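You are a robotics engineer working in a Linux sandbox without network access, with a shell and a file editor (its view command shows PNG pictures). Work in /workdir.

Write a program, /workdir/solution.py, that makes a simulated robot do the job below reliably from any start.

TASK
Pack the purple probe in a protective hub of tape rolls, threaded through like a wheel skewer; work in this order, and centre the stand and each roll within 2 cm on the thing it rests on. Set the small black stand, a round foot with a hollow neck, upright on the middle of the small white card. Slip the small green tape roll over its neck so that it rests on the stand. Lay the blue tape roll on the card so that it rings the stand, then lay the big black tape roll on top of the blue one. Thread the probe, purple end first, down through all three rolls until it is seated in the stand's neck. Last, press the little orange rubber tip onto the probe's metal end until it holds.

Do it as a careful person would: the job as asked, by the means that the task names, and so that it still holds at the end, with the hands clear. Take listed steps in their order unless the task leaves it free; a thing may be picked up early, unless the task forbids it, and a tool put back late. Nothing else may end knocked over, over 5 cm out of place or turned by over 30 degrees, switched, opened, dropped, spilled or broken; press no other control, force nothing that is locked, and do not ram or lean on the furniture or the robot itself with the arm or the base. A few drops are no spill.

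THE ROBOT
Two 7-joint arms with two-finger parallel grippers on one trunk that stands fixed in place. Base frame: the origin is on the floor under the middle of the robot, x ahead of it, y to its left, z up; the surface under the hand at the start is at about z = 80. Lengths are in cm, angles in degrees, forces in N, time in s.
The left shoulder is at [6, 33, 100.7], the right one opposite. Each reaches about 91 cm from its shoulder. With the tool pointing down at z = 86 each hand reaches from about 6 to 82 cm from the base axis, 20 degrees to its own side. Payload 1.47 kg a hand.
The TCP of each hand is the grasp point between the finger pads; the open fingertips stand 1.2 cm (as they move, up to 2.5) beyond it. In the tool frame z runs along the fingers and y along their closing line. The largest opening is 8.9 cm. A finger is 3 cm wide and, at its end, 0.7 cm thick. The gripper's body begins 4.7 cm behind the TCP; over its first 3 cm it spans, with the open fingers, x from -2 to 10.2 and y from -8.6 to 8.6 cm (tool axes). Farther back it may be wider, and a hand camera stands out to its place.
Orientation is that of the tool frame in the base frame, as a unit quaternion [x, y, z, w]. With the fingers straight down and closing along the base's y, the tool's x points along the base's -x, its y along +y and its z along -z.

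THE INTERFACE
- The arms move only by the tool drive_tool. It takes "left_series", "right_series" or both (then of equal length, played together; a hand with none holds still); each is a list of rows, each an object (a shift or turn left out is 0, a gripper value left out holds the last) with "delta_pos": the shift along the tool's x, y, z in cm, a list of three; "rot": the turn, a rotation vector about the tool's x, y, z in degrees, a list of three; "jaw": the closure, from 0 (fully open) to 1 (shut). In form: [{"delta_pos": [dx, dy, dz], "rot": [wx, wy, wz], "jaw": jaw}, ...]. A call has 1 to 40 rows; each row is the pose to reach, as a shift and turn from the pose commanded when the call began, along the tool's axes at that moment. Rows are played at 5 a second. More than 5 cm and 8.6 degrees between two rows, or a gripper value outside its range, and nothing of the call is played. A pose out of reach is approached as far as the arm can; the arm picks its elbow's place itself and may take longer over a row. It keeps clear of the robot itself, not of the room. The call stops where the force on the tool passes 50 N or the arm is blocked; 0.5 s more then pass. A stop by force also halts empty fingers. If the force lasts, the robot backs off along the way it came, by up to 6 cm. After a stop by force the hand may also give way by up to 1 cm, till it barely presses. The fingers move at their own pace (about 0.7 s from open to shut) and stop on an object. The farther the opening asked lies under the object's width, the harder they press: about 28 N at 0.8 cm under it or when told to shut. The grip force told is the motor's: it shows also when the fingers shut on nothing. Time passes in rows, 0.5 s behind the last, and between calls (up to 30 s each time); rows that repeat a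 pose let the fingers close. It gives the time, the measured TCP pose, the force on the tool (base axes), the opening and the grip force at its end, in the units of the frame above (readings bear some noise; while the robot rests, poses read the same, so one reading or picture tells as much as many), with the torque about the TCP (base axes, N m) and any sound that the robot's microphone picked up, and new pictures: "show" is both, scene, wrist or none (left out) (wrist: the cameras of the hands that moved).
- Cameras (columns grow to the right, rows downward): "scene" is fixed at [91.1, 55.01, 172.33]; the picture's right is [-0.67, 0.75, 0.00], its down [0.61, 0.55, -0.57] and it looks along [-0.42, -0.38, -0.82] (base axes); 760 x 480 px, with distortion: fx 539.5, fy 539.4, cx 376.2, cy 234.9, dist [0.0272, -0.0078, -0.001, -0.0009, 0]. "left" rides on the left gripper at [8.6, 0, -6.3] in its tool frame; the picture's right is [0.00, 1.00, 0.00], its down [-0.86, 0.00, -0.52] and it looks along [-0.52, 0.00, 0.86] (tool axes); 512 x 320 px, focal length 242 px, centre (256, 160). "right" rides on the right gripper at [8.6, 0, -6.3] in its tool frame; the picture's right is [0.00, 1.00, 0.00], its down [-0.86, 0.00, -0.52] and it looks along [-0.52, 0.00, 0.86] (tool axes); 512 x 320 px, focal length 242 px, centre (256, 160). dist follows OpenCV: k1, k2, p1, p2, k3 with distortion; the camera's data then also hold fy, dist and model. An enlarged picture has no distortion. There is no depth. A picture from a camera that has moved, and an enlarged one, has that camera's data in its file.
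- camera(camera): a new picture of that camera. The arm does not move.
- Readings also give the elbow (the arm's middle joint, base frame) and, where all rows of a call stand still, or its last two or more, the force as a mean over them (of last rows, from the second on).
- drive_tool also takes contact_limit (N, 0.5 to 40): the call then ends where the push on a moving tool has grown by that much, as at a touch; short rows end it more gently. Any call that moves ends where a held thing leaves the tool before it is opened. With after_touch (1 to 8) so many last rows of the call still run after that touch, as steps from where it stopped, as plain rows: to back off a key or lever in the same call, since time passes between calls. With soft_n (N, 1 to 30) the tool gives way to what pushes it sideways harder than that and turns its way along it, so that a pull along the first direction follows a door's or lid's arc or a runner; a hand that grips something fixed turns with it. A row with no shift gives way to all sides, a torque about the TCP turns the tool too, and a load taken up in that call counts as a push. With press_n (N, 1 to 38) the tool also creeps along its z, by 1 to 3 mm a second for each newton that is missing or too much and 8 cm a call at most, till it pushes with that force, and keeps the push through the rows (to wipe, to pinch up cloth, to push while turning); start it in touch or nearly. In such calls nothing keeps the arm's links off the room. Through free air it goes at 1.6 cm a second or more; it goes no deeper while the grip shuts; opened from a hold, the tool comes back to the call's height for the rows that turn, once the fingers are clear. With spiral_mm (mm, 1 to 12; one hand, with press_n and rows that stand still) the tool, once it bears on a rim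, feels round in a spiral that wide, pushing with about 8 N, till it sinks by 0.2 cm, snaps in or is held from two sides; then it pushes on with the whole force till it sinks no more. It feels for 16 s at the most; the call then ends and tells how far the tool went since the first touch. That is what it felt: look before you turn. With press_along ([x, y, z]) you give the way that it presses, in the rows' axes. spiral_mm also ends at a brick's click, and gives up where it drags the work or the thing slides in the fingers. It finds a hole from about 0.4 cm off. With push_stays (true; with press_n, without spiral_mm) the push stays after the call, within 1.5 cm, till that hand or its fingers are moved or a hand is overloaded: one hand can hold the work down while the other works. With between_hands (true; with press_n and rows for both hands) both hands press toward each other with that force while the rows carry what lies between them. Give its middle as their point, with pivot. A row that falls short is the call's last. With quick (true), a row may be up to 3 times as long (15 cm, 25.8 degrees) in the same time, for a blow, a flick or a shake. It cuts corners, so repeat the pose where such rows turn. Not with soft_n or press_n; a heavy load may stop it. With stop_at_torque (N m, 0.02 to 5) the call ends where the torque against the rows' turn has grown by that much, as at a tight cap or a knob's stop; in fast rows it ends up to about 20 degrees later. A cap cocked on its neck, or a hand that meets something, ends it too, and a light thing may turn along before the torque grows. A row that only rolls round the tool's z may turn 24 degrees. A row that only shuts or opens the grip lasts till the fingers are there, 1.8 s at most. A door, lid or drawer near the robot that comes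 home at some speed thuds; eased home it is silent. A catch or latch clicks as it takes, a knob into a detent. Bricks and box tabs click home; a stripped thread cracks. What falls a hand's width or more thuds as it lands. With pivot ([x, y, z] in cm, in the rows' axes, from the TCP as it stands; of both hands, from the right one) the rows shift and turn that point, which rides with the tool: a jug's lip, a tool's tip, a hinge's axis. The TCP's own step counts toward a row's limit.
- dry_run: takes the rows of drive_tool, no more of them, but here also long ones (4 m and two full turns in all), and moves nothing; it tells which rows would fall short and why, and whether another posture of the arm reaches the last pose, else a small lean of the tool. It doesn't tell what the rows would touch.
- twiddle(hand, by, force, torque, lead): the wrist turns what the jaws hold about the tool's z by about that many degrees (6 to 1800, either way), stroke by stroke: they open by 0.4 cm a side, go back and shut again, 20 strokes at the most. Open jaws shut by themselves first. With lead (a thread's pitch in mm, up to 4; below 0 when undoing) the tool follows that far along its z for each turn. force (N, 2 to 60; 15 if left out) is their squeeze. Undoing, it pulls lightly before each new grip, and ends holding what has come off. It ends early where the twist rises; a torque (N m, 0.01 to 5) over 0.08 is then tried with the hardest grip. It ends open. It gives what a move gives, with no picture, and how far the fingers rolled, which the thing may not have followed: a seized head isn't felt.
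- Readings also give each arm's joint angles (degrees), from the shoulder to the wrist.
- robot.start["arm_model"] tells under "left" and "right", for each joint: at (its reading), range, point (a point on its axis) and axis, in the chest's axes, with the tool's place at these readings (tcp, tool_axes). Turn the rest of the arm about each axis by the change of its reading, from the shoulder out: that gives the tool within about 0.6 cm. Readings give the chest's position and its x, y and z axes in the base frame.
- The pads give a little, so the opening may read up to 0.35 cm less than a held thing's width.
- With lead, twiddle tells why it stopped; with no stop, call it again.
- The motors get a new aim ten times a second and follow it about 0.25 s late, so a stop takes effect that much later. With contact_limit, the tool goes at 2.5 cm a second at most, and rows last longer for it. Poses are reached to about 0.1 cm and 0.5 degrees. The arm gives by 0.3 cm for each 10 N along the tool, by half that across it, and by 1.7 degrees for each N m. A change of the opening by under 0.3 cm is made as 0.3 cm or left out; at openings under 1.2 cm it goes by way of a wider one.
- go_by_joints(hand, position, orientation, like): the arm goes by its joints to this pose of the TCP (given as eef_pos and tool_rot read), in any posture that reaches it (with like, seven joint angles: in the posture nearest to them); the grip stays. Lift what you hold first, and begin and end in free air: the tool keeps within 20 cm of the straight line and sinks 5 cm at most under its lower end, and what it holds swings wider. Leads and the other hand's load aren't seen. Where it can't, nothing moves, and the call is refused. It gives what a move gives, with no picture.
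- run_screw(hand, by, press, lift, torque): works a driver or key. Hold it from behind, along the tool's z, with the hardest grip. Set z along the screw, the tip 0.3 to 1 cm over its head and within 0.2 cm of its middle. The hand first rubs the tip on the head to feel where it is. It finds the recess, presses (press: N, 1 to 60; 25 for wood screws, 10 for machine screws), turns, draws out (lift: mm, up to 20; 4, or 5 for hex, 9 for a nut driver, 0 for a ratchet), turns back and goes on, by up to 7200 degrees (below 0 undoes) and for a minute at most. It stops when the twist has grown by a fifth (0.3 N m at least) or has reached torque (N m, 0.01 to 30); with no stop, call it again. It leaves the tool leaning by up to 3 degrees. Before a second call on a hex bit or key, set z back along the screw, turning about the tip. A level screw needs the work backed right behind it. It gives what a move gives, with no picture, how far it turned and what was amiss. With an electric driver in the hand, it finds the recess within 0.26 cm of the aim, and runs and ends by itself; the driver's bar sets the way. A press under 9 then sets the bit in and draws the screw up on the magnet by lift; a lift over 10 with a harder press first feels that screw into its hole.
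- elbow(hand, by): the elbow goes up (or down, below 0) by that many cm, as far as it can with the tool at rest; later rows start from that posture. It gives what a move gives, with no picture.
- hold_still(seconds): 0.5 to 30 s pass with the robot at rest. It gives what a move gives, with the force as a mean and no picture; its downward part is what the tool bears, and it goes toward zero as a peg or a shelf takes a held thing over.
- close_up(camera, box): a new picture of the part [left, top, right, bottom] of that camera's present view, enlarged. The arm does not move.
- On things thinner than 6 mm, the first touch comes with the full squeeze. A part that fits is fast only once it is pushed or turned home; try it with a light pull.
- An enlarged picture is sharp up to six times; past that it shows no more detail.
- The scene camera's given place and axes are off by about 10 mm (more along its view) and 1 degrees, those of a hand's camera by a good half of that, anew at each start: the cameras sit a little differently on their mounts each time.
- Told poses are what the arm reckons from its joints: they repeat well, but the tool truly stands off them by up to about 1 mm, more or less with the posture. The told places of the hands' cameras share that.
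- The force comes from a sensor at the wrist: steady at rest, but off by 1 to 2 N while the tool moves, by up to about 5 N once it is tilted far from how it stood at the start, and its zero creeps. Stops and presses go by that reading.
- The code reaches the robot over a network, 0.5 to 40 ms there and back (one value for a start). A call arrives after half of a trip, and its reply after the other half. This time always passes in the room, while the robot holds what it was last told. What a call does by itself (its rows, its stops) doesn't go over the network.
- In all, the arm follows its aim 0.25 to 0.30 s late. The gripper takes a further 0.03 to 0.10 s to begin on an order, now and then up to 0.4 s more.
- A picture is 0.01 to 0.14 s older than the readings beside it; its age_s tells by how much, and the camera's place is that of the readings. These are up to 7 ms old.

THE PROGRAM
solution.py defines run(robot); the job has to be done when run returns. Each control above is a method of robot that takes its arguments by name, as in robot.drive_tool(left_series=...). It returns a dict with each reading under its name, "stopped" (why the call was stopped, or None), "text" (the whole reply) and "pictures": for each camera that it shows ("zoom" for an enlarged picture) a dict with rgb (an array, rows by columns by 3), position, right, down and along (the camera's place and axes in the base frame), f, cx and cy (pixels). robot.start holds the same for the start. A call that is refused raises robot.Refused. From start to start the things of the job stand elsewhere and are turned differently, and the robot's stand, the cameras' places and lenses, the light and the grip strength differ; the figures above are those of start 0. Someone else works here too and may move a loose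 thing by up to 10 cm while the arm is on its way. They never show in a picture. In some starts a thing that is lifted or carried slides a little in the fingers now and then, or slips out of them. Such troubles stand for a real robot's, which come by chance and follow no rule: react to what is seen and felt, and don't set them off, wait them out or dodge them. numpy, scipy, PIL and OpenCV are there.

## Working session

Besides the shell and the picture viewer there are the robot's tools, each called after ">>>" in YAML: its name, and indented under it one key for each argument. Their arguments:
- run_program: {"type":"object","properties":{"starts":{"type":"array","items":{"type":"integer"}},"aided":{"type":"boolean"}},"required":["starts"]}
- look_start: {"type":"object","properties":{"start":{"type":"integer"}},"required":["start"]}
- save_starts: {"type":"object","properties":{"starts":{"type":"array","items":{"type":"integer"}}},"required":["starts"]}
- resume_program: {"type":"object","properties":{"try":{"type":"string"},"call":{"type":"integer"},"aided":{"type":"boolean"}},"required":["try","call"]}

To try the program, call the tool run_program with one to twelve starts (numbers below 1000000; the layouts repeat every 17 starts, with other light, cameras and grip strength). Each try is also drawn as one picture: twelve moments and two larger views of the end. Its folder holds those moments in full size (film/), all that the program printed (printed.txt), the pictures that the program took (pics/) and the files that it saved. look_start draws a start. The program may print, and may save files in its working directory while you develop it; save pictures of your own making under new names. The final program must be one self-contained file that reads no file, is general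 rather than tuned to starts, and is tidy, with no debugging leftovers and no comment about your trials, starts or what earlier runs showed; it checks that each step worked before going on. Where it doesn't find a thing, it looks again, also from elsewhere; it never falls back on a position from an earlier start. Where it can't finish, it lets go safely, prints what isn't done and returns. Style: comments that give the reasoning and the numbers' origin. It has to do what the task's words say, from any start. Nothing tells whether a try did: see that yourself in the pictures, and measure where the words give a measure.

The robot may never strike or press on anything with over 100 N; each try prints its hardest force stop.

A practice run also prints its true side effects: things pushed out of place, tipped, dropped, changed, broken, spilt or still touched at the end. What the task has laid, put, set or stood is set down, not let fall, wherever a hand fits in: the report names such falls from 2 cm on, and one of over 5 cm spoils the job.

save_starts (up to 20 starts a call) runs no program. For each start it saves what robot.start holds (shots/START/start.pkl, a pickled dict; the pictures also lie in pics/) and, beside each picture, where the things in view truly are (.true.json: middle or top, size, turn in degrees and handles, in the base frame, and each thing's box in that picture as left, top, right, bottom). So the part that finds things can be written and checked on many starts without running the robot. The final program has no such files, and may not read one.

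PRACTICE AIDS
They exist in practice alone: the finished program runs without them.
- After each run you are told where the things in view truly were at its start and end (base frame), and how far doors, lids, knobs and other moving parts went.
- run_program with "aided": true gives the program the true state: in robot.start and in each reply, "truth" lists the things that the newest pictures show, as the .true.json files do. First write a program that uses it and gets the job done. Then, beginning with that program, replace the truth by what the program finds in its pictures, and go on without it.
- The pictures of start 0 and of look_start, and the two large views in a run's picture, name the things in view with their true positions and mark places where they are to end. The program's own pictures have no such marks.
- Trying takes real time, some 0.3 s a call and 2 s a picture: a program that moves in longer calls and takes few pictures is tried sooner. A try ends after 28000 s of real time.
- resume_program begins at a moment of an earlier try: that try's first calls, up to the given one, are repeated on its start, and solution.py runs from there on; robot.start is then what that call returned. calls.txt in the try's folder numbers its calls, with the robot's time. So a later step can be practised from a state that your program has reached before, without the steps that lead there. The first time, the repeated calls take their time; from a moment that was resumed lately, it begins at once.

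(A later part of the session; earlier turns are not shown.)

>>> run_program:
  starts: [183,16,187,188,189,190,191,192]

```text
start 183: the program ran to its end; ended at 331 s after 169 calls; force stops 0; side effects: none; picture: runs/053_start183/film.png
truly, at the start (base frame, cm): probe stand middle [71.5, -0.3, 82.7], turned 135.0 degrees; test log card middle [53.0, -4.8, 80.0], turned 51.0 degrees; insulating tape middle [57.2, 11.3, 80.9], turned -84.0 degrees; masking tape middle [57.5, 42.7, 81.2], turned 77.0 degrees; duct tape middle [56.7, -39.1, 82.4], turned -18.0 degrees; touch probe middle [45.6, -20.0, 80.8], turned -90.0 degrees; probe stand well top [71.5, -0.3, 80.8], turned 135.0 degrees; rubber tip middle [63.0, -12.0, 81.1], turned -90.0 degrees; plus jog button middle [69.2, 27.3, 85.6], slid to -0.0 (shut 0.0, open 0.4); minus jog button middle [69.2, 31.3, 85.6], slid to -0.0 (shut 0.0, open 0.4)
truly, at the end (base frame, cm): probe stand middle [53.0, -4.8, 82.8], turned 149.0 degrees; test log card middle [53.0, -4.8, 80.0], turned 51.0 degrees; insulating tape middle [53.1, -4.9, 82.3], turned -85.0 degrees; masking tape middle [52.9, -4.8, 81.3], turned 79.0 degrees; duct tape middle [53.1, -4.8, 85.0], turned -16.0 degrees; touch probe middle [52.9, -4.8, 87.3], turned -29.0 degrees
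truly, parts that move: plus jog button slides from 0 (shut) to 4 (open) mm: -0 at the start, -0 to -0 on the way, -0 at the end; minus jog button slides from 0 (shut) to 4 (open) mm: -0 at the start, -0 to -0 on the way, -0 at the end; meter switch turns from 0 (shut) to 60 (open) degrees: 60 at the start, 60 to 60 on the way, 60 at the end; turntable turns from 0 (shut) to 90 (open) degrees: 90 at the start, 90 to 90 on the way, 90 at the end; force plate slides from 0 (shut) to 0 (open) mm: -0 at the start, -0 to -0 on the way, -0 at the end; log button slides from 0 (shut) to 4 (open) mm: -0 at the start, -0 to -0 on the way, -0 at the end; tare button slides from 0 (shut) to 4 (open) mm: -0 at the start, -0 to -0 on the way, -0 at the end; stop knob slides from 0 (shut) to 8 (open) mm: 0 at the start, 0 to 0 on the way, 0 at the end
set the stand on the card: done
slip the green roll over its neck: done
lay the blue roll round the stand: done
lay the black roll on the blue one: done
seat the probe in the neck: done
press the rubber tip onto the probe: done
All steps are done.

start 16: the program ran to its end; ended at 365 s after 189 calls; force stops 0; side effects: none; picture: runs/053_start16/film.png
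truly, at the start (base frame, cm): probe stand middle [75.1, 5.5, 82.7], turned -130.0 degrees; test log card middle [54.2, 17.6, 80.0], turned -113.0 degrees; insulating tape middle [64.6, 42.5, 80.9], turned 93.0 degrees; masking tape middle [68.7, 19.9, 81.2], turned 75.0 degrees; duct tape middle [53.0, -44.6, 82.4], turned 162.0 degrees; touch probe middle [50.6, -10.0, 80.8], turned -90.0 degrees; probe stand well top [75.1, 5.5, 80.8], turned -130.0 degrees; rubber tip middle [68.0, -2.0, 81.1], turned -90.0 degrees; log button middle [73.7, -23.5, 85.2], slid to -0.0 (shut 0.0, open 0.4); meter switch middle [76.3, -16.7, 85.7], turned to 60.0 degrees (shut 0.0, open 60.0); tare button middle [77.5, -21.3, 85.2], slid to -0.0 (shut 0.0, open 0.4); clear button middle [77.5, -25.7, 85.2], slid to -0.0 (shut 0.0, open 0.4); unit dial middle [76.3, -30.3, 85.7], turned to -40.0 degrees (shut -40.0, open 40.0); plus jog button middle [74.2, 37.3, 85.6], slid to -0.0 (shut 0.0, open 0.4); minus jog button middle [74.2, 41.3, 85.6], slid to -0.0 (shut 0.0, open 0.4); stop knob middle [79.3, 34.9, 87.9], slid to 0.0 (shut 0.0, open 0.8)
truly, at the end (base frame, cm): probe stand middle [54.3, 17.5, 82.8], turned -125.0 degrees; test log card middle [54.2, 17.6, 80.0], turned -113.0 degrees; insulating tape middle [54.5, 17.6, 82.3], turned 46.0 degrees; masking tape middle [54.1, 17.5, 81.3], turned 75.0 degrees; duct tape middle [54.3, 17.0, 85.0], turned -179.0 degrees; touch probe middle [54.2, 17.4, 87.3], turned -146.0 degrees; probe stand well top [54.3, 17.5, 80.9], turned -125.0 degrees; rubber tip middle [54.2, 17.4, 93.8], turned -84.0 degrees
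truly, parts that move: log button slides from 0 (shut) to 4 (open) mm: -0 at the start, -0 to -0 on the way, -0 at the end; meter switch turns from 0 (shut) to 60 (open) degrees: 60 at the start, 60 to 60 on the way, 60 at the end; tare button slides from 0 (shut) to 4 (open) mm: -0 at the start, -0 to -0 on the way, -0 at the end; clear button slides from 0 (shut) to 4 (open) mm: -0 at the start, -0 to -0 on the way, -0 at the end; unit dial turns from -40 (shut) to 40 (open) degrees: -40 at the start, -40 to -40 on the way, -40 at the end; plus jog button slides from 0 (shut) to 4 (open) mm: -0 at the start, -0 to -0 on the way, -0 at the end; minus jog button slides from 0 (shut) to 4 (open) mm: -0 at the start, -0 to -0 on the way, -0 at the end; stop knob slides from 0 (shut) to 8 (open) mm: 0 at the start, 0 to 0 on the way, 0 at the end
set the stand on the card: done
slip the green roll over its neck: done
lay the blue roll round the stand: done
lay the black roll on the blue one: done
seat the probe in the neck: done
press the rubber tip onto the probe: done
All steps are done.

start 187: the program ran to its end; ended at 345 s after 174 calls; force stops 0; side effects: none; picture: runs/053_start187/film.png
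truly, at the start (base frame, cm): probe stand middle [69.8, 9.5, 82.7], turned -131.0 degrees; test log card middle [55.7, 7.7, 80.0], turned 77.0 degrees; insulating tape middle [49.7, 24.5, 80.9], turned 8.0 degrees; masking tape middle [60.2, 51.9, 81.2], turned -163.0 degrees; duct tape middle [45.9, -38.3, 82.4], turned 58.0 degrees; touch probe middle [45.6, -10.0, 80.8], turned -90.0 degrees; probe stand well top [69.8, 9.5, 80.8], turned -131.0 degrees; rubber tip middle [63.0, -2.0, 81.1], turned -90.0 degrees; plus jog button middle [69.2, 37.3, 85.6], slid to -0.0 (shut 0.0, open 0.4); meter switch middle [71.3, -16.7, 85.7], turned to 60.0 degrees (shut 0.0, open 60.0); minus jog button middle [69.2, 41.3, 85.6], slid to -0.0 (shut 0.0, open 0.4); stop knob middle [74.3, 34.9, 87.9], slid to 0.0 (shut 0.0, open 0.8); log button middle [68.7, -23.5, 85.2], slid to -0.0 (shut 0.0, open 0.4); sweep button middle [69.2, 45.7, 85.6], slid to -0.0 (shut 0.0, open 0.4); tare button middle [72.5, -21.3, 85.2], slid to -0.0 (shut 0.0, open 0.4)
truly, at the end (base frame, cm): probe stand middle [55.7, 7.7, 82.8], turned -138.0 degrees; test log card middle [55.7, 7.7, 80.0], turned 77.0 degrees; insulating tape middle [55.7, 7.6, 82.3], turned 5.0 degrees; masking tape middle [55.4, 7.8, 81.3], turned -166.0 degrees; duct tape middle [55.8, 7.9, 85.0], turned 50.0 degrees; touch probe middle [55.5, 7.6, 87.3], turned -30.0 degrees; probe stand well top [55.7, 7.7, 80.9], turned -138.0 degrees
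truly, parts that move: plus jog button slides from 0 (shut) to 4 (open) mm: -0 at the start, -0 to -0 on the way, -0 at the end; meter switch turns from 0 (shut) to 60 (open) degrees: 60 at the start, 60 to 60 on the way, 60 at the end; minus jog button slides from 0 (shut) to 4 (open) mm: -0 at the start, -0 to -0 on the way, -0 at the end; stop knob slides from 0 (shut) to 8 (open) mm: 0 at the start, 0 to 0 on the way, 0 at the end; log button slides from 0 (shut) to 4 (open) mm: -0 at the start, -0 to -0 on the way, -0 at the end; sweep button slides from 0 (shut) to 4 (open) mm: -0 at the start, -0 to -0 on the way, -0 at the end; tare button slides from 0 (shut) to 4 (open) mm: -0 at the start, -0 to -0 on the way, -0 at the end; turntable turns from 0 (shut) to 90 (open) degrees: 90 at the start, 90 to 90 on the way, 90 at the end
set the stand on the card: done
slip the green roll over its neck: done
lay the blue roll round the stand: done
lay the black roll on the blue one: done
seat the probe in the neck: done
press the rubber tip onto the probe: done
All steps are done.

start 188: the program ran to its end; ended at 312 s after 161 calls; force stops 0; side effects: none; picture: runs/053_start188/film.png
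truly, at the start (base frame, cm): probe stand middle [57.3, 3.0, 82.7], turned -107.0 degrees; test log card middle [47.8, -10.4, 80.0], turned 159.0 degrees; insulating tape middle [38.9, 8.6, 80.9], turned -64.0 degrees; masking tape middle [51.0, 20.3, 81.2], turned 100.0 degrees; duct tape middle [49.0, -53.9, 82.4], turned -165.0 degrees; touch probe middle [40.6, -20.0, 80.8], turned -90.0 degrees; probe stand well top [57.3, 3.0, 80.8], turned -107.0 degrees; plus jog button middle [64.2, 27.3, 85.6], slid to -0.0 (shut 0.0, open 0.4); stop knob middle [69.3, 24.9, 87.9], slid to 0.0 (shut 0.0, open 0.8); minus jog button middle [64.2, 31.3, 85.6], slid to -0.0 (shut 0.0, open 0.4); sweep button middle [64.2, 35.7, 85.6], slid to -0.0 (shut 0.0, open 0.4); home button middle [64.2, 39.7, 85.6], slid to -0.0 (shut 0.0, open 0.4); angle dial middle [73.1, 30.7, 86.1], turned to 120.0 degrees (shut -120.0, open 120.0); speed dial middle [68.9, 37.3, 86.1], turned to 40.0 degrees (shut -40.0, open 40.0); rubber tip middle [58.0, -12.0, 81.1], turned -90.0 degrees; go button middle [64.2, 43.7, 85.6], slid to -0.0 (shut 0.0, open 0.4)
truly, at the end (base frame, cm): probe stand middle [48.0, -10.4, 82.8], turned -108.0 degrees; test log card middle [47.8, -10.4, 80.0], turned 159.0 degrees; insulating tape middle [48.2, -10.3, 82.3], turned -68.0 degrees; masking tape middle [47.7, -10.4, 81.3], turned 103.0 degrees; duct tape middle [48.2, -9.9, 85.0], turned -160.0 degrees; touch probe middle [48.0, -10.4, 87.3], turned -30.0 degrees; probe stand well top [48.0, -10.4, 80.9], turned -108.0 degrees; go button middle [64.2, 43.7, 85.6], slid to -0.0 (shut 0.0, open 0.4); home button middle [64.2, 39.7, 85.6], slid to -0.0 (shut 0.0, open 0.4); sweep button middle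 [64.2, 35.7, 85.6], slid to -0.0 (shut 0.0, open 0.4); 20 g test weight middle [64.0, -51.3, 81.9], turned -90.0 degrees; 50 g test weight middle [64.0, -54.1, 82.2], turned -90.0 degrees; log button middle [63.7, -33.5, 85.2], slid to -0.0 (shut 0.0, open 0.4); unit dial middle [66.3, -40.3, 85.7], turned to -40.0 degrees (shut -40.0, open 40.0); 100 g test weight middle [64.0, -57.5, 82.6], turned -90.0 degrees; rubber tip middle [48.0, -10.4, 93.8], turned -91.0 degrees
truly, parts that move: plus jog button slides from 0 (shut) to 4 (open) mm: -0 at the start, -0 to -0 on the way, -0 at the end; stop knob slides from 0 (shut) to 8 (open) mm: 0 at the start, 0 to 0 on the way, 0 at the end; minus jog button slides from 0 (shut) to 4 (open) mm: -0 at the start, -0 to -0 on the way, -0 at the end; sweep button slides from 0 (shut) to 4 (open) mm: -0 at the start, -0 to -0 on the way, -0 at the end; home button slides from 0 (shut) to 4 (open) mm: -0 at the start, -0 to -0 on the way, -0 at the end; angle dial turns from -120 (shut) to 120 (open) degrees: 120 at the start, 120 to 120 on the way, 120 at the end; speed dial turns from -40 (shut) to 40 (open) degrees: 40 at the start, 40 to 40 on the way, 40 at the end; go button slides from 0 (shut) to 4 (open) mm: -0 at the start, -0 to -0 on the way, -0 at the end
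set the stand on the card: done
slip the green roll over its neck: done
lay the blue roll round the stand: done
lay the black roll on the blue one: done
seat the probe in the neck: done
press the rubber tip onto the probe: done
All steps are done.

start 189: the program ran to its end; ended at 424 s after 223 calls; force stops 0; side effects: none; picture: runs/053_start189/film.png
truly, at the start (base frame, cm): probe stand middle [72.5, 26.4, 82.8], turned 88.0 degrees; test log card middle [44.8, 9.5, 80.0], turned -179.0 degrees; insulating tape middle [62.5, 11.2, 80.9], turned -23.0 degrees; masking tape middle [49.4, 27.8, 81.2], turned 111.0 degrees; duct tape middle [45.7, -44.0, 82.4], turned -84.0 degrees; touch probe middle [45.6, -10.0, 80.8], turned -90.0 degrees; probe stand well top [72.6, 26.4, 80.9], turned 88.0 degrees; plus jog button middle [69.2, 37.3, 85.6], slid to -0.0 (shut 0.0, open 0.4); minus jog button middle [69.2, 41.3, 85.6], slid to -0.0 (shut 0.0, open 0.4); rubber tip middle [63.0, -2.0, 81.1], turned -90.0 degrees; sweep button middle [69.2, 45.7, 85.6], slid to -0.0 (shut 0.0, open 0.4); stop knob middle [74.3, 34.9, 87.9], slid to 0.0 (shut 0.0, open 0.8); log button middle [68.7, -23.5, 85.2], slid to -0.0 (shut 0.0, open 0.4); meter switch middle [71.3, -16.7, 85.7], turned to 60.0 degrees (shut 0.0, open 60.0); home button middle [69.2, 49.7, 85.6], slid to -0.0 (shut 0.0, open 0.4)
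truly, at the end (base frame, cm): probe stand middle [45.2, 9.4, 82.8], turned 81.0 degrees; test log card middle [44.9, 9.5, 80.0], turned -179.0 degrees; insulating tape middle [45.3, 9.5, 82.3], turned -24.0 degrees; masking tape middle [45.2, 9.4, 81.3], turned 106.0 degrees; duct tape middle [45.1, 9.4, 85.0], turned -92.0 degrees; touch probe middle [45.2, 9.4, 87.3], turned -135.0 degrees; probe stand well top [45.2, 9.4, 80.9], turned 81.0 degrees; rubber tip middle [45.2, 9.4, 93.8], turned 119.0 degrees
truly, parts that move: plus jog button slides from 0 (shut) to 4 (open) mm: -0 at the start, -0 to -0 on the way, -0 at the end; minus jog button slides from 0 (shut) to 4 (open) mm: -0 at the start, -0 to -0 on the way, -0 at the end; sweep button slides from 0 (shut) to 4 (open) mm: -0 at the start, -0 to -0 on the way, -0 at the end; stop knob slides from 0 (shut) to 8 (open) mm: 0 at the start, 0 to 0 on the way, 0 at the end; log button slides from 0 (shut) to 4 (open) mm: -0 at the start, -0 to -0 on the way, -0 at the end; meter switch turns from 0 (shut) to 60 (open) degrees: 60 at the start, 60 to 60 on the way, 60 at the end; home button slides from 0 (shut) to 4 (open) mm: -0 at the start, -0 to -0 on the way, -0 at the end; turntable turns from 0 (shut) to 90 (open) degrees: 90 at the start, 90 to 90 on the way, 90 at the end
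set the stand on the card: done
slip the green roll over its neck: done
lay the blue roll round the stand: done
lay the black roll on the blue one: done
seat the probe in the neck: done
the rubber tip slipped out of the fingers; trying again
Stopped: the rubber tip sits on the probe but was not seen to hold.
Not done: press the rubber tip onto the probe.

start 190: the program ran to its end; ended at 480 s after 254 calls; force stops 0; side effects: none; picture: runs/053_start190/film.png
truly, at the start (base frame, cm): probe stand middle [61.9, 7.3, 82.7], turned 26.0 degrees; test log card middle [39.9, -3.5, 80.0], turned 28.0 degrees; insulating tape middle [38.7, 9.3, 80.9], turned 133.0 degrees; masking tape middle [54.2, 35.9, 81.2], turned 4.0 degrees; duct tape middle [43.7, -39.3, 82.4], turned -167.0 degrees; touch probe middle [40.6, -15.0, 80.8], turned -90.0 degrees; probe stand well top [61.9, 7.3, 80.8], turned 26.0 degrees; rubber tip middle [58.0, -7.0, 81.1], turned -90.0 degrees; meter switch middle [66.3, -21.7, 85.7], turned to 60.0 degrees (shut 0.0, open 60.0); log button middle [63.7, -28.5, 85.2], slid to -0.0 (shut 0.0, open 0.4); plus jog button middle [64.2, 32.3, 85.6], slid to -0.0 (shut 0.0, open 0.4); tare button middle [67.5, -26.3, 85.2], slid to -0.0 (shut 0.0, open 0.4); minus jog button middle [64.2, 36.3, 85.6], slid to -0.0 (shut 0.0, open 0.4); clear button middle [67.5, -30.7, 85.2], slid to -0.0 (shut 0.0, open 0.4); stop knob middle [69.3, 29.9, 87.9], slid to 0.0 (shut 0.0, open 0.8); sweep button middle [64.2, 40.7, 85.6], slid to -0.0 (shut 0.0, open 0.4)
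truly, at the end (base frame, cm): probe stand middle [39.9, -3.6, 82.8], turned 33.0 degrees; test log card middle [39.9, -3.5, 80.0], turned 28.0 degrees; insulating tape middle [40.1, -3.7, 82.3], turned 134.0 degrees; masking tape middle [39.8, -3.4, 81.3], turned 2.0 degrees; duct tape middle [40.4, -3.3, 85.0], turned -166.0 degrees; touch probe middle [39.9, -3.8, 87.3], turned -51.0 degrees; home button middle [64.2, 44.7, 85.6], slid to -0.0 (shut 0.0, open 0.4); sweep button middle [64.2, 40.7, 85.6], slid to -0.0 (shut 0.0, open 0.4); minus jog button middle [64.2, 36.3, 85.6], slid to -0.0 (shut 0.0, open 0.4); 100 g test weight middle [64.0, -52.5, 82.6], turned -90.0 degrees; 50 g test weight middle [64.0, -49.1, 82.2], turned -90.0 degrees; 20 g test weight middle [64.0, -46.3, 81.9], turned -90.0 degrees; 200 g test weight middle [64.0, -56.5, 83.1], turned -90.0 degrees; weight block middle [64.0, -51.9, 80.8], turned -90.0 degrees; plus jog button middle [64.2, 32.3, 85.6], slid to -0.0 (shut 0.0, open 0.4); unit dial middle [66.3, -35.3, 85.7], turned to -40.0 degrees (shut -40.0, open 40.0)
truly, parts that move: meter switch turns from 0 (shut) to 60 (open) degrees: 60 at the start, 60 to 60 on the way, 60 at the end; log button slides from 0 (shut) to 4 (open) mm: -0 at the start, -0 to -0 on the way, -0 at the end; plus jog button slides from 0 (shut) to 4 (open) mm: -0 at the start, -0 to -0 on the way, -0 at the end; tare button slides from 0 (shut) to 4 (open) mm: -0 at the start, -0 to -0 on the way, -0 at the end; minus jog button slides from 0 (shut) to 4 (open) mm: -0 at the start, -0 to -0 on the way, -0 at the end; clear button slides from 0 (shut) to 4 (open) mm: -0 at the start, -0 to -0 on the way, -0 at the end; stop knob slides from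 0 (shut) to 8 (open) mm: 0 at the start, 0 to 0 on the way, 0 at the end; sweep button slides from 0 (shut) to 4 (open) mm: -0 at the start, -0 to -0 on the way, -0 at the end
set the stand on the card: done
slip the green roll over its neck: done
lay the blue roll round the stand: done
lay the black roll on the blue one: done
seat the probe in the neck: done
the rubber tip slipped out of the fingers; trying again
the probe's end is not to be made out; trying again
press the rubber tip onto the probe: done
All steps are done.

start 191: the program ran to its end; ended at 318 s after 163 calls; force stops 0; side effects: none; picture: runs/053_start191/film.png
truly, at the start (base frame, cm): probe stand middle [63.0, 12.7, 82.7], turned -66.0 degrees; test log card middle [46.6, 4.4, 80.0], turned 107.0 degrees; insulating tape middle [55.6, 28.4, 80.9], turned -40.0 degrees; masking tape middle [49.6, 43.9, 81.2], turned -132.0 degrees; duct tape middle [48.5, -19.3, 82.4], turned -82.0 degrees; touch probe middle [40.6, -10.0, 80.8], turned -90.0 degrees; probe stand well top [63.0, 12.7, 80.8], turned -66.0 degrees; rubber tip middle [58.0, -2.0, 81.1], turned -90.0 degrees; meter switch middle [66.3, -16.7, 85.7], turned to 60.0 degrees (shut 0.0, open 60.0); log button middle [63.7, -23.5, 85.2], slid to -0.0 (shut 0.0, open 0.4); tare button middle [67.5, -21.3, 85.2], slid to -0.0 (shut 0.0, open 0.4); plus jog button middle [64.2, 37.3, 85.6], slid to -0.0 (shut 0.0, open 0.4); minus jog button middle [64.2, 41.3, 85.6], slid to -0.0 (shut 0.0, open 0.4); stop knob middle [69.3, 34.9, 87.9], slid to 0.0 (shut 0.0, open 0.8); sweep button middle [64.2, 45.7, 85.6], slid to -0.0 (shut 0.0, open 0.4); unit dial middle [66.3, -30.3, 85.7], turned to -40.0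 degrees (shut -40.0, open 40.0)
truly, at the end (base frame, cm): probe stand middle [46.9, 4.3, 82.8], turned -62.0 degrees; test log card middle [46.6, 4.4, 80.0], turned 107.0 degrees; insulating tape middle [47.0, 4.3, 82.3], turned -30.0 degrees; masking tape middle [46.6, 4.4, 81.3], turned -131.0 degrees; duct tape middle [47.1, 4.6, 85.0], turned -78.0 degrees; touch probe middle [46.8, 4.2, 87.3], turned -45.0 degrees; home button middle [64.2, 49.7, 85.6], slid to -0.0 (shut 0.0, open 0.4); sweep button middle [64.2, 45.7, 85.6], slid to -0.0 (shut 0.0, open 0.4); go button middle [64.2, 53.7, 85.6], slid to -0.0 (shut 0.0, open 0.4); minus jog button middle [64.2, 41.3, 85.6], slid to -0.0 (shut 0.0, open 0.4); plus jog button middle [64.2, 37.3, 85.6], slid to -0.0 (shut 0.0, open 0.4); 500 g test weight middle [63.5, -60.0, 83.1], turned -90.0 degrees; speed dial middle [68.9, 47.3, 86.1], turned to 40.0 degrees (shut -40.0, open 40.0); drive switch middle [68.9, 53.3, 86.1], turned to 60.0 degrees (shut 0.0, open 60.0)
truly, parts that move: meter switch turns from 0 (shut) to 60 (open) degrees: 60 at the start, 60 to 60 on the way, 60 at the end; log button slides from 0 (shut) to 4 (open) mm: -0 at the start, -0 to -0 on the way, -0 at the end; tare button slides from 0 (shut) to 4 (open) mm: -0 at the start, -0 to -0 on the way, -0 at the end; plus jog button slides from 0 (shut) to 4 (open) mm: -0 at the start, -0 to -0 on the way, -0 at the end; minus jog button slides from 0 (shut) to 4 (open) mm: -0 at the start, -0 to -0 on the way, -0 at the end; stop knob slides from 0 (shut) to 8 (open) mm: 0 at the start, 0 to 0 on the way, 0 at the end; sweep button slides from 0 (shut) to 4 (open) mm: -0 at the start, -0 to -0 on the way, -0 at the end; unit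 dial turns from -40 (shut) to 40 (open) degrees: -40 at the start, -40 to -40 on the way, -40 at the end
set the stand on the card: done
slip the green roll over its neck: done
lay the blue roll round the stand: done
lay the black roll on the blue one: done
seat the probe in the neck: done
press the rubber tip onto the probe: done
All steps are done.

start 192: the program ran to its end; ended at 328 s after 167 calls; force stops 0; side effects: none; picture: runs/053_start192/film.png
truly, at the start (base frame, cm): probe stand middle [69.5, -1.4, 82.7], turned 80.0 degrees; test log card middle [51.6, 3.2, 80.0], turned -73.0 degrees; insulating tape middle [62.0, 26.2, 80.9], turned 18.0 degrees; masking tape middle [47.5, 18.0, 81.2], turned -102.0 degrees; duct tape middle [47.7, -31.5, 82.4], turned -128.0 degrees; touch probe middle [45.6, -20.0, 80.8], turned -90.0 degrees; probe stand well top [69.5, -1.4, 80.8], turned 80.0 degrees; rubber tip middle [63.0, -12.0, 81.1], turned -90.0 degrees; meter switch middle [71.3, -26.7, 85.7], turned to 60.0 degrees (shut 0.0, open 60.0); log button middle [68.7, -33.5, 85.2], slid to -0.0 (shut 0.0, open 0.4); plus jog button middle [69.2, 27.3, 85.6], slid to -0.0 (shut 0.0, open 0.4); tare button middle [72.5, -31.3, 85.2], slid to -0.0 (shut 0.0, open 0.4); minus jog button middle [69.2, 31.3, 85.6], slid to -0.0 (shut 0.0, open 0.4); clear button middle [72.5, -35.7, 85.2], slid to -0.0 (shut 0.0, open 0.4); stop knob middle [74.3, 24.9, 87.9], slid to 0.0 (shut 0.0, open 0.8); unit dial middle [71.3, -40.3, 85.7], turned to -40.0 degrees (shut -40.0, open 40.0)
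truly, at the end (base frame, cm): probe stand middle [51.6, 3.1, 82.8], turned 82.0 degrees; test log card middle [51.6, 3.2, 80.0], turned -73.0 degrees; insulating tape middle [51.8, 2.7, 82.3], turned 40.0 degrees; masking tape middle [51.3, 3.2, 81.3], turned -106.0 degrees; duct tape middle [51.3, 2.7, 85.0], turned -120.0 degrees; touch probe middle [51.6, 3.1, 87.3], turned 149.0 degrees
truly, parts that move: meter switch turns from 0 (shut) to 60 (open) degrees: 60 at the start, 60 to 60 on the way, 60 at the end; log button slides from 0 (shut) to 4 (open) mm: -0 at the start, -0 to -0 on the way, -0 at the end; plus jog button slides from 0 (shut) to 4 (open) mm: -0 at the start, -0 to -0 on the way, -0 at the end; tare button slides from 0 (shut) to 4 (open) mm: -0 at the start, -0 to -0 on the way, -0 at the end; minus jog button slides from 0 (shut) to 4 (open) mm: -0 at the start, -0 to -0 on the way, -0 at the end; clear button slides from 0 (shut) to 4 (open) mm: -0 at the start, -0 to -0 on the way, -0 at the end; stop knob slides from 0 (shut) to 8 (open) mm: 0 at the start, 0 to 0 on the way, 0 at the end; unit dial turns from -40 (shut) to 40 (open) degrees: -40 at the start, -40 to -40 on the way, -40 at the end
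set the stand on the card: done
slip the green roll over its neck: done
lay the blue roll round the stand: done
lay the black roll on the blue one: done
seat the probe in the neck: done
press the rubber tip onto the probe: done
All steps are done.
```

```bash
cd /workdir; cat dev/src/g_job.py; ls runs | tail -20
```

```text
# ---------------------------------------------------------------------------- handling


def holding(in_hand, base, yaw):
    """The tool pose that stands a thing, which sits so in the hand, upright on that point."""
    R = attitude(yaw) @ swing(in_hand.axis, -UP)
    return Pose(base - R @ in_hand.p, R)


class Handler(Cell):
    """Taking things, watching them in the fingers, and letting them go."""

    def __init__(self, robot):
        super().__init__(robot)
        self.bad_grasps = []  # the arm and the tool pose of each grasp that has failed

    def grasps(self, thing, grip, opening):
        """Tool poses in which the thing can be held, with what each costs beyond reach and room.

        It is held in the middle of the pads, or as far toward their lowest corner as it takes to
        keep the fingers 0.15 cm over the bench, or over whatever else the thing lies on.
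        """
        pose, reach = thing.pose, finger_reach(grip.width)
        spot, lowest = pose.along(grip.height), pose.to_world(thing.points)[:, 2].min()
        floor = 0.15 + (lowest if lowest > self.table + 0.5 else self.table)
        for yaw, tilt, side in product(np.arange(0, 360, 7.5), grip.tilts, {grip.offset, -grip.offset}):
            R = swing(UP, pose.axis) @ attitude(heading(pose.axis) + yaw, tilt)
            if angle(R[:, 2], -UP) < 70:
                corner = np.array([np.clip(-15 * R[2, 0], -1.5, 1.5), 0, 1.15])
                headroom = spot[2] - R[2, 1] * side - abs(R[2, 1]) * (opening / 2 + 0.7) - floor
                inset = max(1 + headroom / (R @ corner)[2], 0)
                if inset < 0.82:
                    tool = Pose(spot - R @ ([0, side, reach - 1.15] + inset * corner), R)
                    yield tool, abs(tilt - grip.tilts[0]) / 60 + 4 * inset ** 2

    def failures(self, arm, tool):
        """How often this arm has failed with a grasp like this one."""
        return sum(other is arm and norm(tool.p - bad.p) < 1.5 and norm(rotvec(tool.R.T @ bad.R)) < 25
                   for other, bad in self.bad_grasps)

    def cheapest(self, options, skip=()):
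        """The best of (arm, tool poses, skin, cost, result) by reach, room and turn of the hand."""
        rated = []
        for arm, poses, skin, cost, result in options:
            cost += norm(rotvec(arm.pose.R.T @ poses[0].R)) / 400
            room = min(self.room(pose.to_world(skin), skip) for pose in poses)
            if room > 0.15 and cost < np.inf and poses[0].to_world(skin)[:, 2].min() > self.table - 0.05:
                rated.append((cost + 3 * max(1 - room / 2.5, 0) ** 2, arm, poses, result))
        best = np.inf, None
        for cost, arm, poses, result in sorted(rated, key=lambda option: option[0]):
            if cost < best[0]:
                cost += max(arm.strain(arm.posture(pose)) for pose in poses)
                best = min(best, (cost, result), key=lambda option: option[0])
        if best[1] is None:
            raise NoRoom("there is no room for the hand")
        return best[1]

    def plan_grasp(self, thing, goal):
        """Choose the arm and the grasp; given a goal, the arm has to stand the thing there too."""
        options, at_goal = [], {}
        for rank, grip in enumerate(grip for grip in thing.grips if goal is None or not grip.makeshift):
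            for opening, penalty in ((grip.opening, 0), (grip.width + 1.0, 1)):
                skin = hand_skin(opening)
                for arm, (tool, cost) in product(self.arms, self.grasps(thing, grip, opening)):
                    in_hand = tool.inverse @ thing.pose
                    kind = arm, grip, round(in_hand.axis[0], 2), round(in_hand.p[1], 1)
                    if kind not in at_goal:
                        at_goal[kind] = 0 if goal is None else min(
                            arm.strain(arm.posture(holding(in_hand, goal, yaw))) for yaw in range(0, 360, 45))
                    cost += 2.5 * rank + penalty + at_goal[kind] + norm(tool.p - arm.model_points[0]) / 40
                    cost += (0, 1, 3, np.inf)[min(self.failures(arm, tool), 3)] + 2 * arm.given_up.count(thing)
                    poses = [tool, tool + -3 * tool.axis, tool + -9 * tool.axis]
                    options.append((arm, poses, skin, cost, (arm, tool, grip, opening)))
        return self.cheapest(options, skip=[thing])

    def pick(self, thing, goal=None):
        """Take the thing and lift it off; gives the arm that holds it."""
        for _ in range(4):
            if not thing.pose:
                self.search(thing)
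            arm, tool, grip, opening = self.plan_grasp(thing, goal)
            tool = self.close_in(arm, thing, tool, opening)
            if tool and self.grab(arm, thing, grip, tool):
                return arm
            self.back_off(arm)
        thing.lose()
        raise Setback(f"the {thing.name} could not be taken")

    def close_in(self, arm, thing, tool, opening):
        """Measure the thing from afar and again with the fingers just over it, since someone may
        move it meanwhile. Gives the grasp, mended by what was seen, or None if it no longer suits."""
        planned = thing.pose
        clearance = (planned.to_world(thing.points) @ -tool.axis).max() + tool.along(2.5) @ tool.axis
        if not self.visit(arm, tool + -(8 + thing.radius / 2) * tool.axis):
            self.bad_grasps.append((arm, tool))
            return None
        arm.jaw(opening)
        for back in (min(clearance + 0.8, 5), None):
            if not self.look(arm, thing):
                thing.lose()
                return None
            if norm(thing.middle() - thing.middle(planned)) > 1.5 or angle(thing.pose.axis, planned.axis) > 12:
                return None
            mended = Pose(thing.pose.p, swing(planned.axis, thing.pose.axis) @ planned.R) @ planned.inverse @ tool
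            if back:
                arm.line(mended + -back * tool.axis, contact_limit=5)
        return mended

    def grab(self, arm, thing, grip, tool):
        """The last of the way by feel, shut, and check by the opening that the thing is held."""
        opening = arm.width
        blocked = arm.feel(tool, 5) and norm(arm.pose.p - tool.p) > 0.4
        if not blocked:
            arm.jaw(0)
        if blocked or abs(arm.width - grip.width) > 0.4:
            arm.jaw(opening)
            self.bad_grasps.append((arm, tool))
            return False
        # Shutting has drawn the part between the pads to their middle, and square to them.
        seen = arm.pose.inverse @ thing.pose
        spot, axis = seen.along(grip.height), unit(seen.axis * [1, 0, 1])
        spot[1] = np.sign(spot[1]) * grip.offset
        arm.load, arm.grip = thing, grip
        arm.in_hand = Pose(spot - grip.height * axis, swing(seen.axis, axis) @ seen.R)
        arm.line(arm.pose + UP, step=0.5)
        return True

    def back_off(self, arm, distance=9.0):
        """Draw the empty fingers straight back till the camera overlooks what they left."""
        here = arm.pose
        arm.line(here + -min(distance, max(self.table + 24 - here.p[2], 0) / -here.axis[2]) * here.axis)

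    def look_in_hand(self, arm):
        """Measure how the load sits now, and tell whether it could be made out. It can only slide
        along the pads and turn between them; the 0.2 cm across them are the camera's own error."""
        thing, tool, expected = arm.load, arm.pose, arm.carried
        view = arm.snap(expected.to_world(thing.points))
        if thing is self.tip:  # the pads squash its sides, so only its two ends are true to shape
            view.blockers = [(Solid(boxes=finger_boxes(arm.width - 0.5)), tool)]
        slack = [0.4, 0.2, 0.4, 1.5, 5, 1.5]
        pose, share = fit(thing, expected, [view], slack, axes=tool.R)
        if share < 0.7:
            pads = Pose(tool.along(1.5), tool.R)
            for drop, turn in product((0, 0.8, 1.6, -1.2), (0, -10, 10, -22, 22)):
                slid = Pose(pads.p - drop * UP, pads.R @ rot([0, turn, 0])) @ pads.inverse @ expected
                found = fit(thing, slid, [view], slack, axes=tool.R)
                pose, share = found if found[1] > share + 0.1 else (pose, share)
        if share > 0.45:
            arm.in_hand = tool.inverse @ pose
        return share > 0.45

    def release(self, arm):
        """Open a little, so as to push nothing beside the fingers, and draw back."""
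        thing, arm.load = arm.load, None
        thing.pose = arm.carried
        arm.jaw(arm.width + (0.7 if arm.grip.offset else 1.6))
        self.back_off(arm)

    def put_down(self, arm):
        """Set the load on a free spot nearby that both arms reach. The probe is laid down, and so is
        the tip if the hand holds it crosswise."""
        thing, skin, here = arm.load, self.skin(arm), arm.load.middle(arm.carried)
        axis = arm.in_hand.axis
        rest = swing(axis, -UP if thing.rings or angle(axis, -UP) < 40 else axis * [1, 1, 0])
        size = max(thing.radius, thing.height / 2)
        spots = [spot for spot in self.knob + FREE_SPOTS
                 if self.room(spot[None] + UP) > size + 4 and norm(spot - self.card.pose.p) > size + 13]

        def cost(spot):
            stretch = max(norm((spot - each.model_points[0])[:2]) for each in self.arms)
            crowding = 14 - self.room(spot[None] + UP)  # a leaning hand takes up about 12 cm
            return norm(spot - here) / 20 + max(stretch - 60, 0) / 4 + max(crowding, 0) / 4

        options = []
        for spot, yaw in product(sorted(spots, key=cost)[:12], range(0, 360, 30)):
            R = attitude(yaw) @ rest
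            tool = Pose(spot - R @ thing.middle(arm.in_hand), R)
            tool += (self.table - tool.to_world(skin)[:, 2].min()) * UP
            options.append((arm, [tool, tool + 6 * UP], skin, cost(spot), tool))
        tool = self.cheapest(options)
        self.travel(arm, tool + 3.5 * UP)
        arm.feel(tool + -1.5 * UP, TOUCH)
        self.release(arm)
        thing.lose()

    def set_aside(self, thing, spare=()):
        """Move the thing to a free spot. If no hand gets at it, its tallest neighbour goes first."""
        try:
            arm = self.pick(thing)
        except NoRoom:
            neighbours = [other for other in (self.green, self.blue, self.black, self.probe)
                          if other.pose and other not in (thing, *spare)
                          and norm((other.middle() - thing.middle())[:2]) < 14]
            if not neighbours:
                raise Stuck(f"no hand gets at the {thing.name}") from None
            neighbour = max(neighbours, key=lambda other: other.top()[2])
            self.set_aside(neighbour, (thing, *spare))
            self.search(neighbour)
            thing.lose()
            return self.set_aside(thing, (neighbour, *spare))
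        # The probe may droop when it is held by an end, so it first goes well over the hub.
        if thing is self.probe and arm.pose.p[2] > self.table + 6:
            arm.line(arm.pose + 9 * UP)
        self.put_down(arm)


# ---------------------------------------------------------------------------- the job

WELL = 0.8  # height of the floor of the stand's neck
SPIGOT = 1.0  # how far the probe's end goes into the rubber tip
ROUNDS = 24  # six steps, and three more attempts for each


class Step:
    """A thing to be put on its support's axis, with its base `seat` over the support's base.

    It comes in `lift` higher, may be let go `gap` over its seat, and is in place within `off_centre`
    and `tilt`.
    """

    def __init__(self, words, thing, support, seat, lift, gap, off_centre, tilt):
        self.words, self.thing, self.support = words, thing, support
        self.seat, self.lift, self.gap, self.off_centre, self.tilt = seat, lift, gap, off_centre, tilt

    def base(self, lift=0.0):
        """The support's top is the part that is seen best, and the one that has to be met."""
        return np.r_[self.support.top()[:2], self.support.pose.p[2] + self.seat + lift]

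    def done(self):
        if not (self.thing.pose and self.support.pose):
            return False
        miss = self.thing.pose.p - self.base()
        return norm(miss[:2]) < self.off_centre and abs(miss[2]) < 0.5 and angle(self.thing.pose.axis, UP) < self.tilt


class Job(Handler):
    """The steps of the job, and the loop that takes up the first one that isn't done."""

    def __init__(self, robot):
        super().__init__(robot)
        self.doubted = []  # things to be looked for anew; till the hands are empty they still count as obstacles
        card, stand, green, blue, black, probe, tip = self.things
        self.steps = [
            # The stand is black like the fingers, so a slide in them shows only as an early touch.
            Step("set the stand on the card", stand, card, 0.1, 3.0, 1.3, 1.2, 4),
            # Its core meets the foot's cone 1.3 cm up. It comes in 1 cm over the neck.
            Step("slip the green roll over its neck", green, stand, 1.3, 5.2, 0.6, 0.9, 8),
            # No finger fits between the two rolls: the inner one lands on the green roll while the
            # blue one still has 1.5 cm to go. Lying flat, it is at most 1.1 cm off centre.
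            Step("lay the blue roll round the stand", blue, stand, 0.0, 6.5, 1.9, 1.4, 4),
            Step("lay the black roll on the blue one", black, blue, blue.height, 4.0, 0.4, 1.2, 4),
            # It comes in 1 cm over the black roll, and may lean 5 degrees in the neck.
            Step("seat the probe in the neck", probe, stand, WELL, 7.5, 0.7, 0.9, 8),
            Step("press the rubber tip onto the probe", tip, probe, probe.height - SPIGOT, 3.2, 0, 0.9, 15),
        ]

    # -- placing

    def plan_yaw(self, arm, step):
        """The hand's yaw for the step, if possible with reach to spare for drawing back afterward.
        Its fingers may come as near to the hub as the step needs."""
        skin, options = hand_skin(arm.width + 1), []
        for yaw in range(0, 360, 15):
            seated, lifted = (holding(arm.in_hand, step.base(up), yaw) for up in (0, step.lift + 1))
            cost = min(arm.strain(arm.posture(seated + -9 * seated.axis)), 2)
            options.append((arm, [seated, lifted], skin, cost, [yaw]))
        return self.cheapest(options, skip=self.things[:self.things.index(step.thing)])[0]

    def inspect_support(self, arm, support, hover):
        """Stop near the hover pose, where the load is over the bench but doesn't hide the support, and
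        measure that. Tells whether it was found, from there or from higher up."""
        skin, most_strain = self.skin(arm), arm.strain(arm.posture(hover)) + 1
        level = rot([0, 0, yaw_and_lean(hover.R)[0]])
        shifts = product((0, 3, 6, -3, -6), (0, 3, -3, 6, -6, 9, -9), (0, 3, 6))
        rated = []
        for pose in (hover + level @ shift for shift in sorted(shifts, key=norm)):
            camera = arm.camera(pose)
            places = trace(camera, support.pose.to_world(support.outlines[0].points), 24)[0]
            share = camera.shows(places, support, support.pose).mean()
            if (self.room(pose.to_world(skin)) > 0.7 and arm.strain(arm.posture(pose)) < most_strain
                    and self.on_bench(arm.load.middle(pose @ arm.in_hand), inset=5)):
                rated.append((share, pose))
                if share > 0.9:
                    break
        self.travel(arm, max(rated, key=lambda option: option[0])[1] if rated else hover)
        if self.look(arm, support):
            return True
        self.travel(arm, hover + 10 * UP)
        return self.look(arm, support)

    def hover(self, arm, step, yaw):
        """Bring the load upright over its seat, however it sits in the fingers by now."""
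        base = step.base(step.lift)
        for _ in range(4):
            self.travel(arm, holding(arm.in_hand, base, yaw))
            if arm.load is not self.stand and not self.look_in_hand(arm):
                raise Setback(f"the {arm.load.name} is not to be made out in the fingers")
            if norm(arm.carried.p - base) < 0.8 and angle(arm.carried.axis, UP) < 4:
                return
        raise Setback(f"the {arm.load.name} keeps shifting in the fingers")

    def set_down(self, arm, step):
        """Lower the load onto its seat by feel; let go only if it touches down where it should.

        The tightest fit leaves 0.2 cm. After two goes at the measured place, six more go round it.
        """
        earlier = self.steps[:self.steps.index(step)]
        for shift in [0 * X] * 2 + fan((90, 6)):
            planned, yaw = step.support.pose, self.plan_yaw(arm, step)
            found = self.inspect_support(arm, step.support, holding(arm.in_hand, step.base(step.lift), yaw))
            if not (found and all(other.done() for other in earlier)):
                # The whole hub is in doubt then; a card that lies under it can't be looked for.
                self.doubted += [other.thing for other in earlier] or [self.card]
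                raise Setback(f"the {step.support.name} is not where it was")
            if norm(step.support.pose.p - planned.p) > 1.5:
                continue
            self.hover(arm, step, yaw)
            over = holding(arm.in_hand, step.base(step.lift) + 0.3 * shift, yaw)
            arm.line(over)
            if arm.feel(over + -(step.lift + 1.2) * UP, TOUCH) and arm.carried.p[2] < step.base(step.gap)[2]:
                self.release(arm)
                step.thing.pose = Pose([*step.thing.pose.p[:2], step.base()[2]])
                return
            arm.line(over)
        raise Setback(f"the {step.thing.name} does not go down onto the {step.support.name}")

    def nudge(self, step):
        """Push a roll that has caught on the stand's foot to the middle, with the fingers' edge."""
        thing, skin = step.thing, hand_skin(0)
        miss = (thing.middle() - step.base()) * [1, 1, 0]
        fingertips = step.base(0.5 + finger_reach(0)) + (thing.radius + 1.5) * unit(miss)
        options = []
        for arm, turn in product(self.arms, (0, 180)):
            end = Pose(fingertips, attitude(heading(miss) + turn))
            start = end + miss + unit(miss)
            options.append((arm, [start, start + 8 * UP, end], skin, 0, (arm, start, end)))
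        arm, start, end = self.cheapest(options, skip=[thing])
        self.travel(arm, start + 8 * UP)
        arm.jaw(0)
        if not arm.feel(start, TOUCH):
            arm.feel(end, 5)
        arm.line(start)
        self.back_off(arm)
        arm.jaw(OPEN)
        thing.lose()

    # -- pressing the tip on

    def sight_probe(self, arm, heights, slack):
        """Measure the seated probe, which stands upright on its flat foot, with its end at the one
        of these heights that suits the picture best. Tells whether it could be made out."""
        probe = self.probe
        view = arm.snap(probe.pose.to_world(probe.points[probe.points[:, 2] > BARREL - 2]))
        seeds = [Pose([*probe.pose.p[:2], z - probe.height]) for z in heights]
        pose, share = max((fit(probe, seed, [view], [slack, slack, 0.02, 0.3, 0.3, 0.1], reach)
                           for seed, reach in product(seeds, (0.6, 1.2))), key=lambda found: found[1])
        if share > SEEN:
            probe.pose = pose
        return share > SEEN

    def start_tip(self, arm, step):
        """Line the held tip up over the probe's end, and push it on.

        Its mouth takes the end from 0.1 cm off, under 8 to 13 N. Both are measured from one place,
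        so that the camera's errors cancel, but a picture is unsure of the tip's distance by as much.
        A landing on the rim settles that. After four goes at the measured place, six go round it.
        The pads hold the rubber against two thirds of their squeeze, so the push stays under that.
        """
        probe, yaw = self.probe, self.plan_yaw(arm, step)
        end = self.table + self.card.height + WELL + probe.height
        self.hover(arm, step, yaw)
        for shift in [0 * X] * 4 + fan((90, 6)):
            if not self.sight_probe(arm, [end], 0.7):
                self.doubted.append(probe)
                raise Setback("the probe's end is not to be made out")
            arm.line_up(arm.pose + (probe.top() + 0.5 * UP + 0.12 * shift - arm.carried.p))
            touched = arm.push(SPIGOT + 1, min(14, 0.57 * float(arm.reading("grip_force"))))
            self.look_in_hand(arm)
            sunk, sight = end - arm.carried.p[2], arm.carried.p - arm.camera(arm.pose).pose.p
            if touched and sunk > SPIGOT / 2:
                return
            if touched:
                arm.in_hand = arm.pose.inverse @ (arm.carried + sight * sunk / sight[2])
            arm.line(arm.pose + (end + 0.5 - arm.carried.p[2]) * UP)
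            # The stubby tip's tilt is seen only to some 3 degrees, so less is not acted on.
            if angle(arm.carried.axis, UP) > 5:
                self.hover(arm, step, yaw)
        raise Setback("the rubber tip does not go onto the probe")

    def tip_holds(self, arm):
        """Try the tip with a light pull: if it holds, the probe comes up with it."""
        pressed = arm.pose
        self.sight_probe(arm, [self.probe.top()[2]], 0.3)
        seated = self.probe.pose
        for _ in range(4):  # part of a lift may go to the last of the push
            if arm.pose.p[2] < pressed.p[2] + 0.35:
                arm.line(pressed + 0.5 * UP, step=0.25)
        self.sight_probe(arm, self.probe.top()[2] + np.array([0, arm.pose.p[2] - pressed.p[2]]), 0.06)
        lifted, self.probe.pose = self.probe.pose, seated
        arm.feel(pressed + -0.3 * UP, TOUCH)
        return lifted.p[2] > seated.p[2] + 0.2

    def press_on(self, arm, step):
        """Push the tip home, harder each time till it holds. A tip that was taken from the probe's end
        goes straight back down, since the probe may hang on it."""
        if norm(self.tip.pose.p - step.base()) < 1.5:
            arm.feel(arm.pose + -2.5 * UP, TOUCH)
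        else:
            self.start_tip(arm, step)
        for force in (16, 20, 25):
            arm.push(SPIGOT / 2, force)
            if self.tip_holds(arm):
                self.release(arm)
                self.tip.pose = Pose(step.base())
                return
        self.release(arm)
        self.tip.lose()
        raise Stuck("the rubber tip sits on the probe but was not seen to hold")

    # -- the whole

    def next_step(self):
        """The first step that isn't done. What was lost is looked for, from the outside of the hub
        inward, since the outer parts hide the inner ones."""
        while self.doubted:
            self.doubted.pop().lose()
        for thing in self.things[::-1]:
            if not thing.pose:
                self.search(thing)
        return next((step for step in self.steps if not step.done()), None)

    def do(self, step):
        """Take the thing to its seat, and look at it there."""
        later = [other.thing for other in self.steps[self.steps.index(step) + 1:-1] if other.done()]
        if later:
            return self.set_aside(max(later, key=lambda thing: thing.top()[2]))
        try:
            arm = self.pick(step.thing, step.base(step.lift + 1))
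        except NoRoom:
            if step.thing is self.blue and norm((self.blue.middle() - step.base())[:2]) < 1.5:
                return self.nudge(step)
            return self.set_aside(step.thing)
        (self.press_on if step.thing is self.tip else self.set_down)(arm, step)
        if not self.confirm(arm, step.thing, step.thing.pose):
            step.thing.lose()

    def work(self):
        self.survey()
        for _ in range(ROUNDS):
            try:
                for arm in self.arms:
                    if arm.load:
                        arm.given_up.append(arm.load)
                        self.put_down(arm)
                step = self.next_step()
                if step is None:
                    return
                self.do(step)
                print(f"{step.words}: {'done' if step.done() else 'not yet'}")
            except (Setback, self.robot.Refused) as setback:
                print(f"{setback}; trying again")
        raise Stuck("too many attempts came to nothing")

    def let_go(self):
        """Set down whatever is still held, if need be straight under the hand, and take the hands away."""
        for arm in self.arms:
            with suppress(Setback, self.robot.Refused):
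                if arm.load:
                    self.put_down(arm)
            with suppress(Setback, self.robot.Refused):
                if arm.load:
                    arm.feel(arm.pose + (self.table - arm.pose.p[2]) * UP, TOUCH)
                    self.release(arm)
            with suppress(Setback, self.robot.Refused):
                self.park(arm)


def run(robot):
    job = Job(robot)
    try:
        job.work()
    except (Stuck, Setback, robot.Refused) as reason:
        print(f"Stopped: {reason}.")
    finally:
        job.let_go()
        undone = [step.words for step in job.steps if not step.done()]
        print(f"Not done: {'; '.join(undone)}." if undone else "All steps are done.")
050_start182
050_start183
050_start184
050_start185
050_start186
051_start116
051_start124
051_start126
051_start16
051_start183
051_start20
052_start183
053_start16
053_start183
053_start187
053_start188
053_start189
053_start190
053_start191
053_start192
```

```bash
cd /workdir; cat dev/lg2.sh; dev/lg2.sh runs/053_start189 "> pick rubber" 160 | cut -c1-220
```

```text
#!/bin/bash
awk "/$2/{f=1} f" /workdir/runs/$1/log.txt | sed 's/  */ /g; s/\[ /[/g; s/ \]/]/g; s/; the commanded.*//; s/stopped in row//; s/(.* hand)://; s/ J \[[^]]*\]//; s/^ *[0-9.]* c/c/; s/ fit v/ v/; s/ moved \[[^]]*\]//' | awk '$0!=p; {p=$0}' | cut -c1-150 | head -${3:-60}awk: fatal: cannot open file `/workdir/runs/runs/053_start189/log.txt' for reading: No such file or directory
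```

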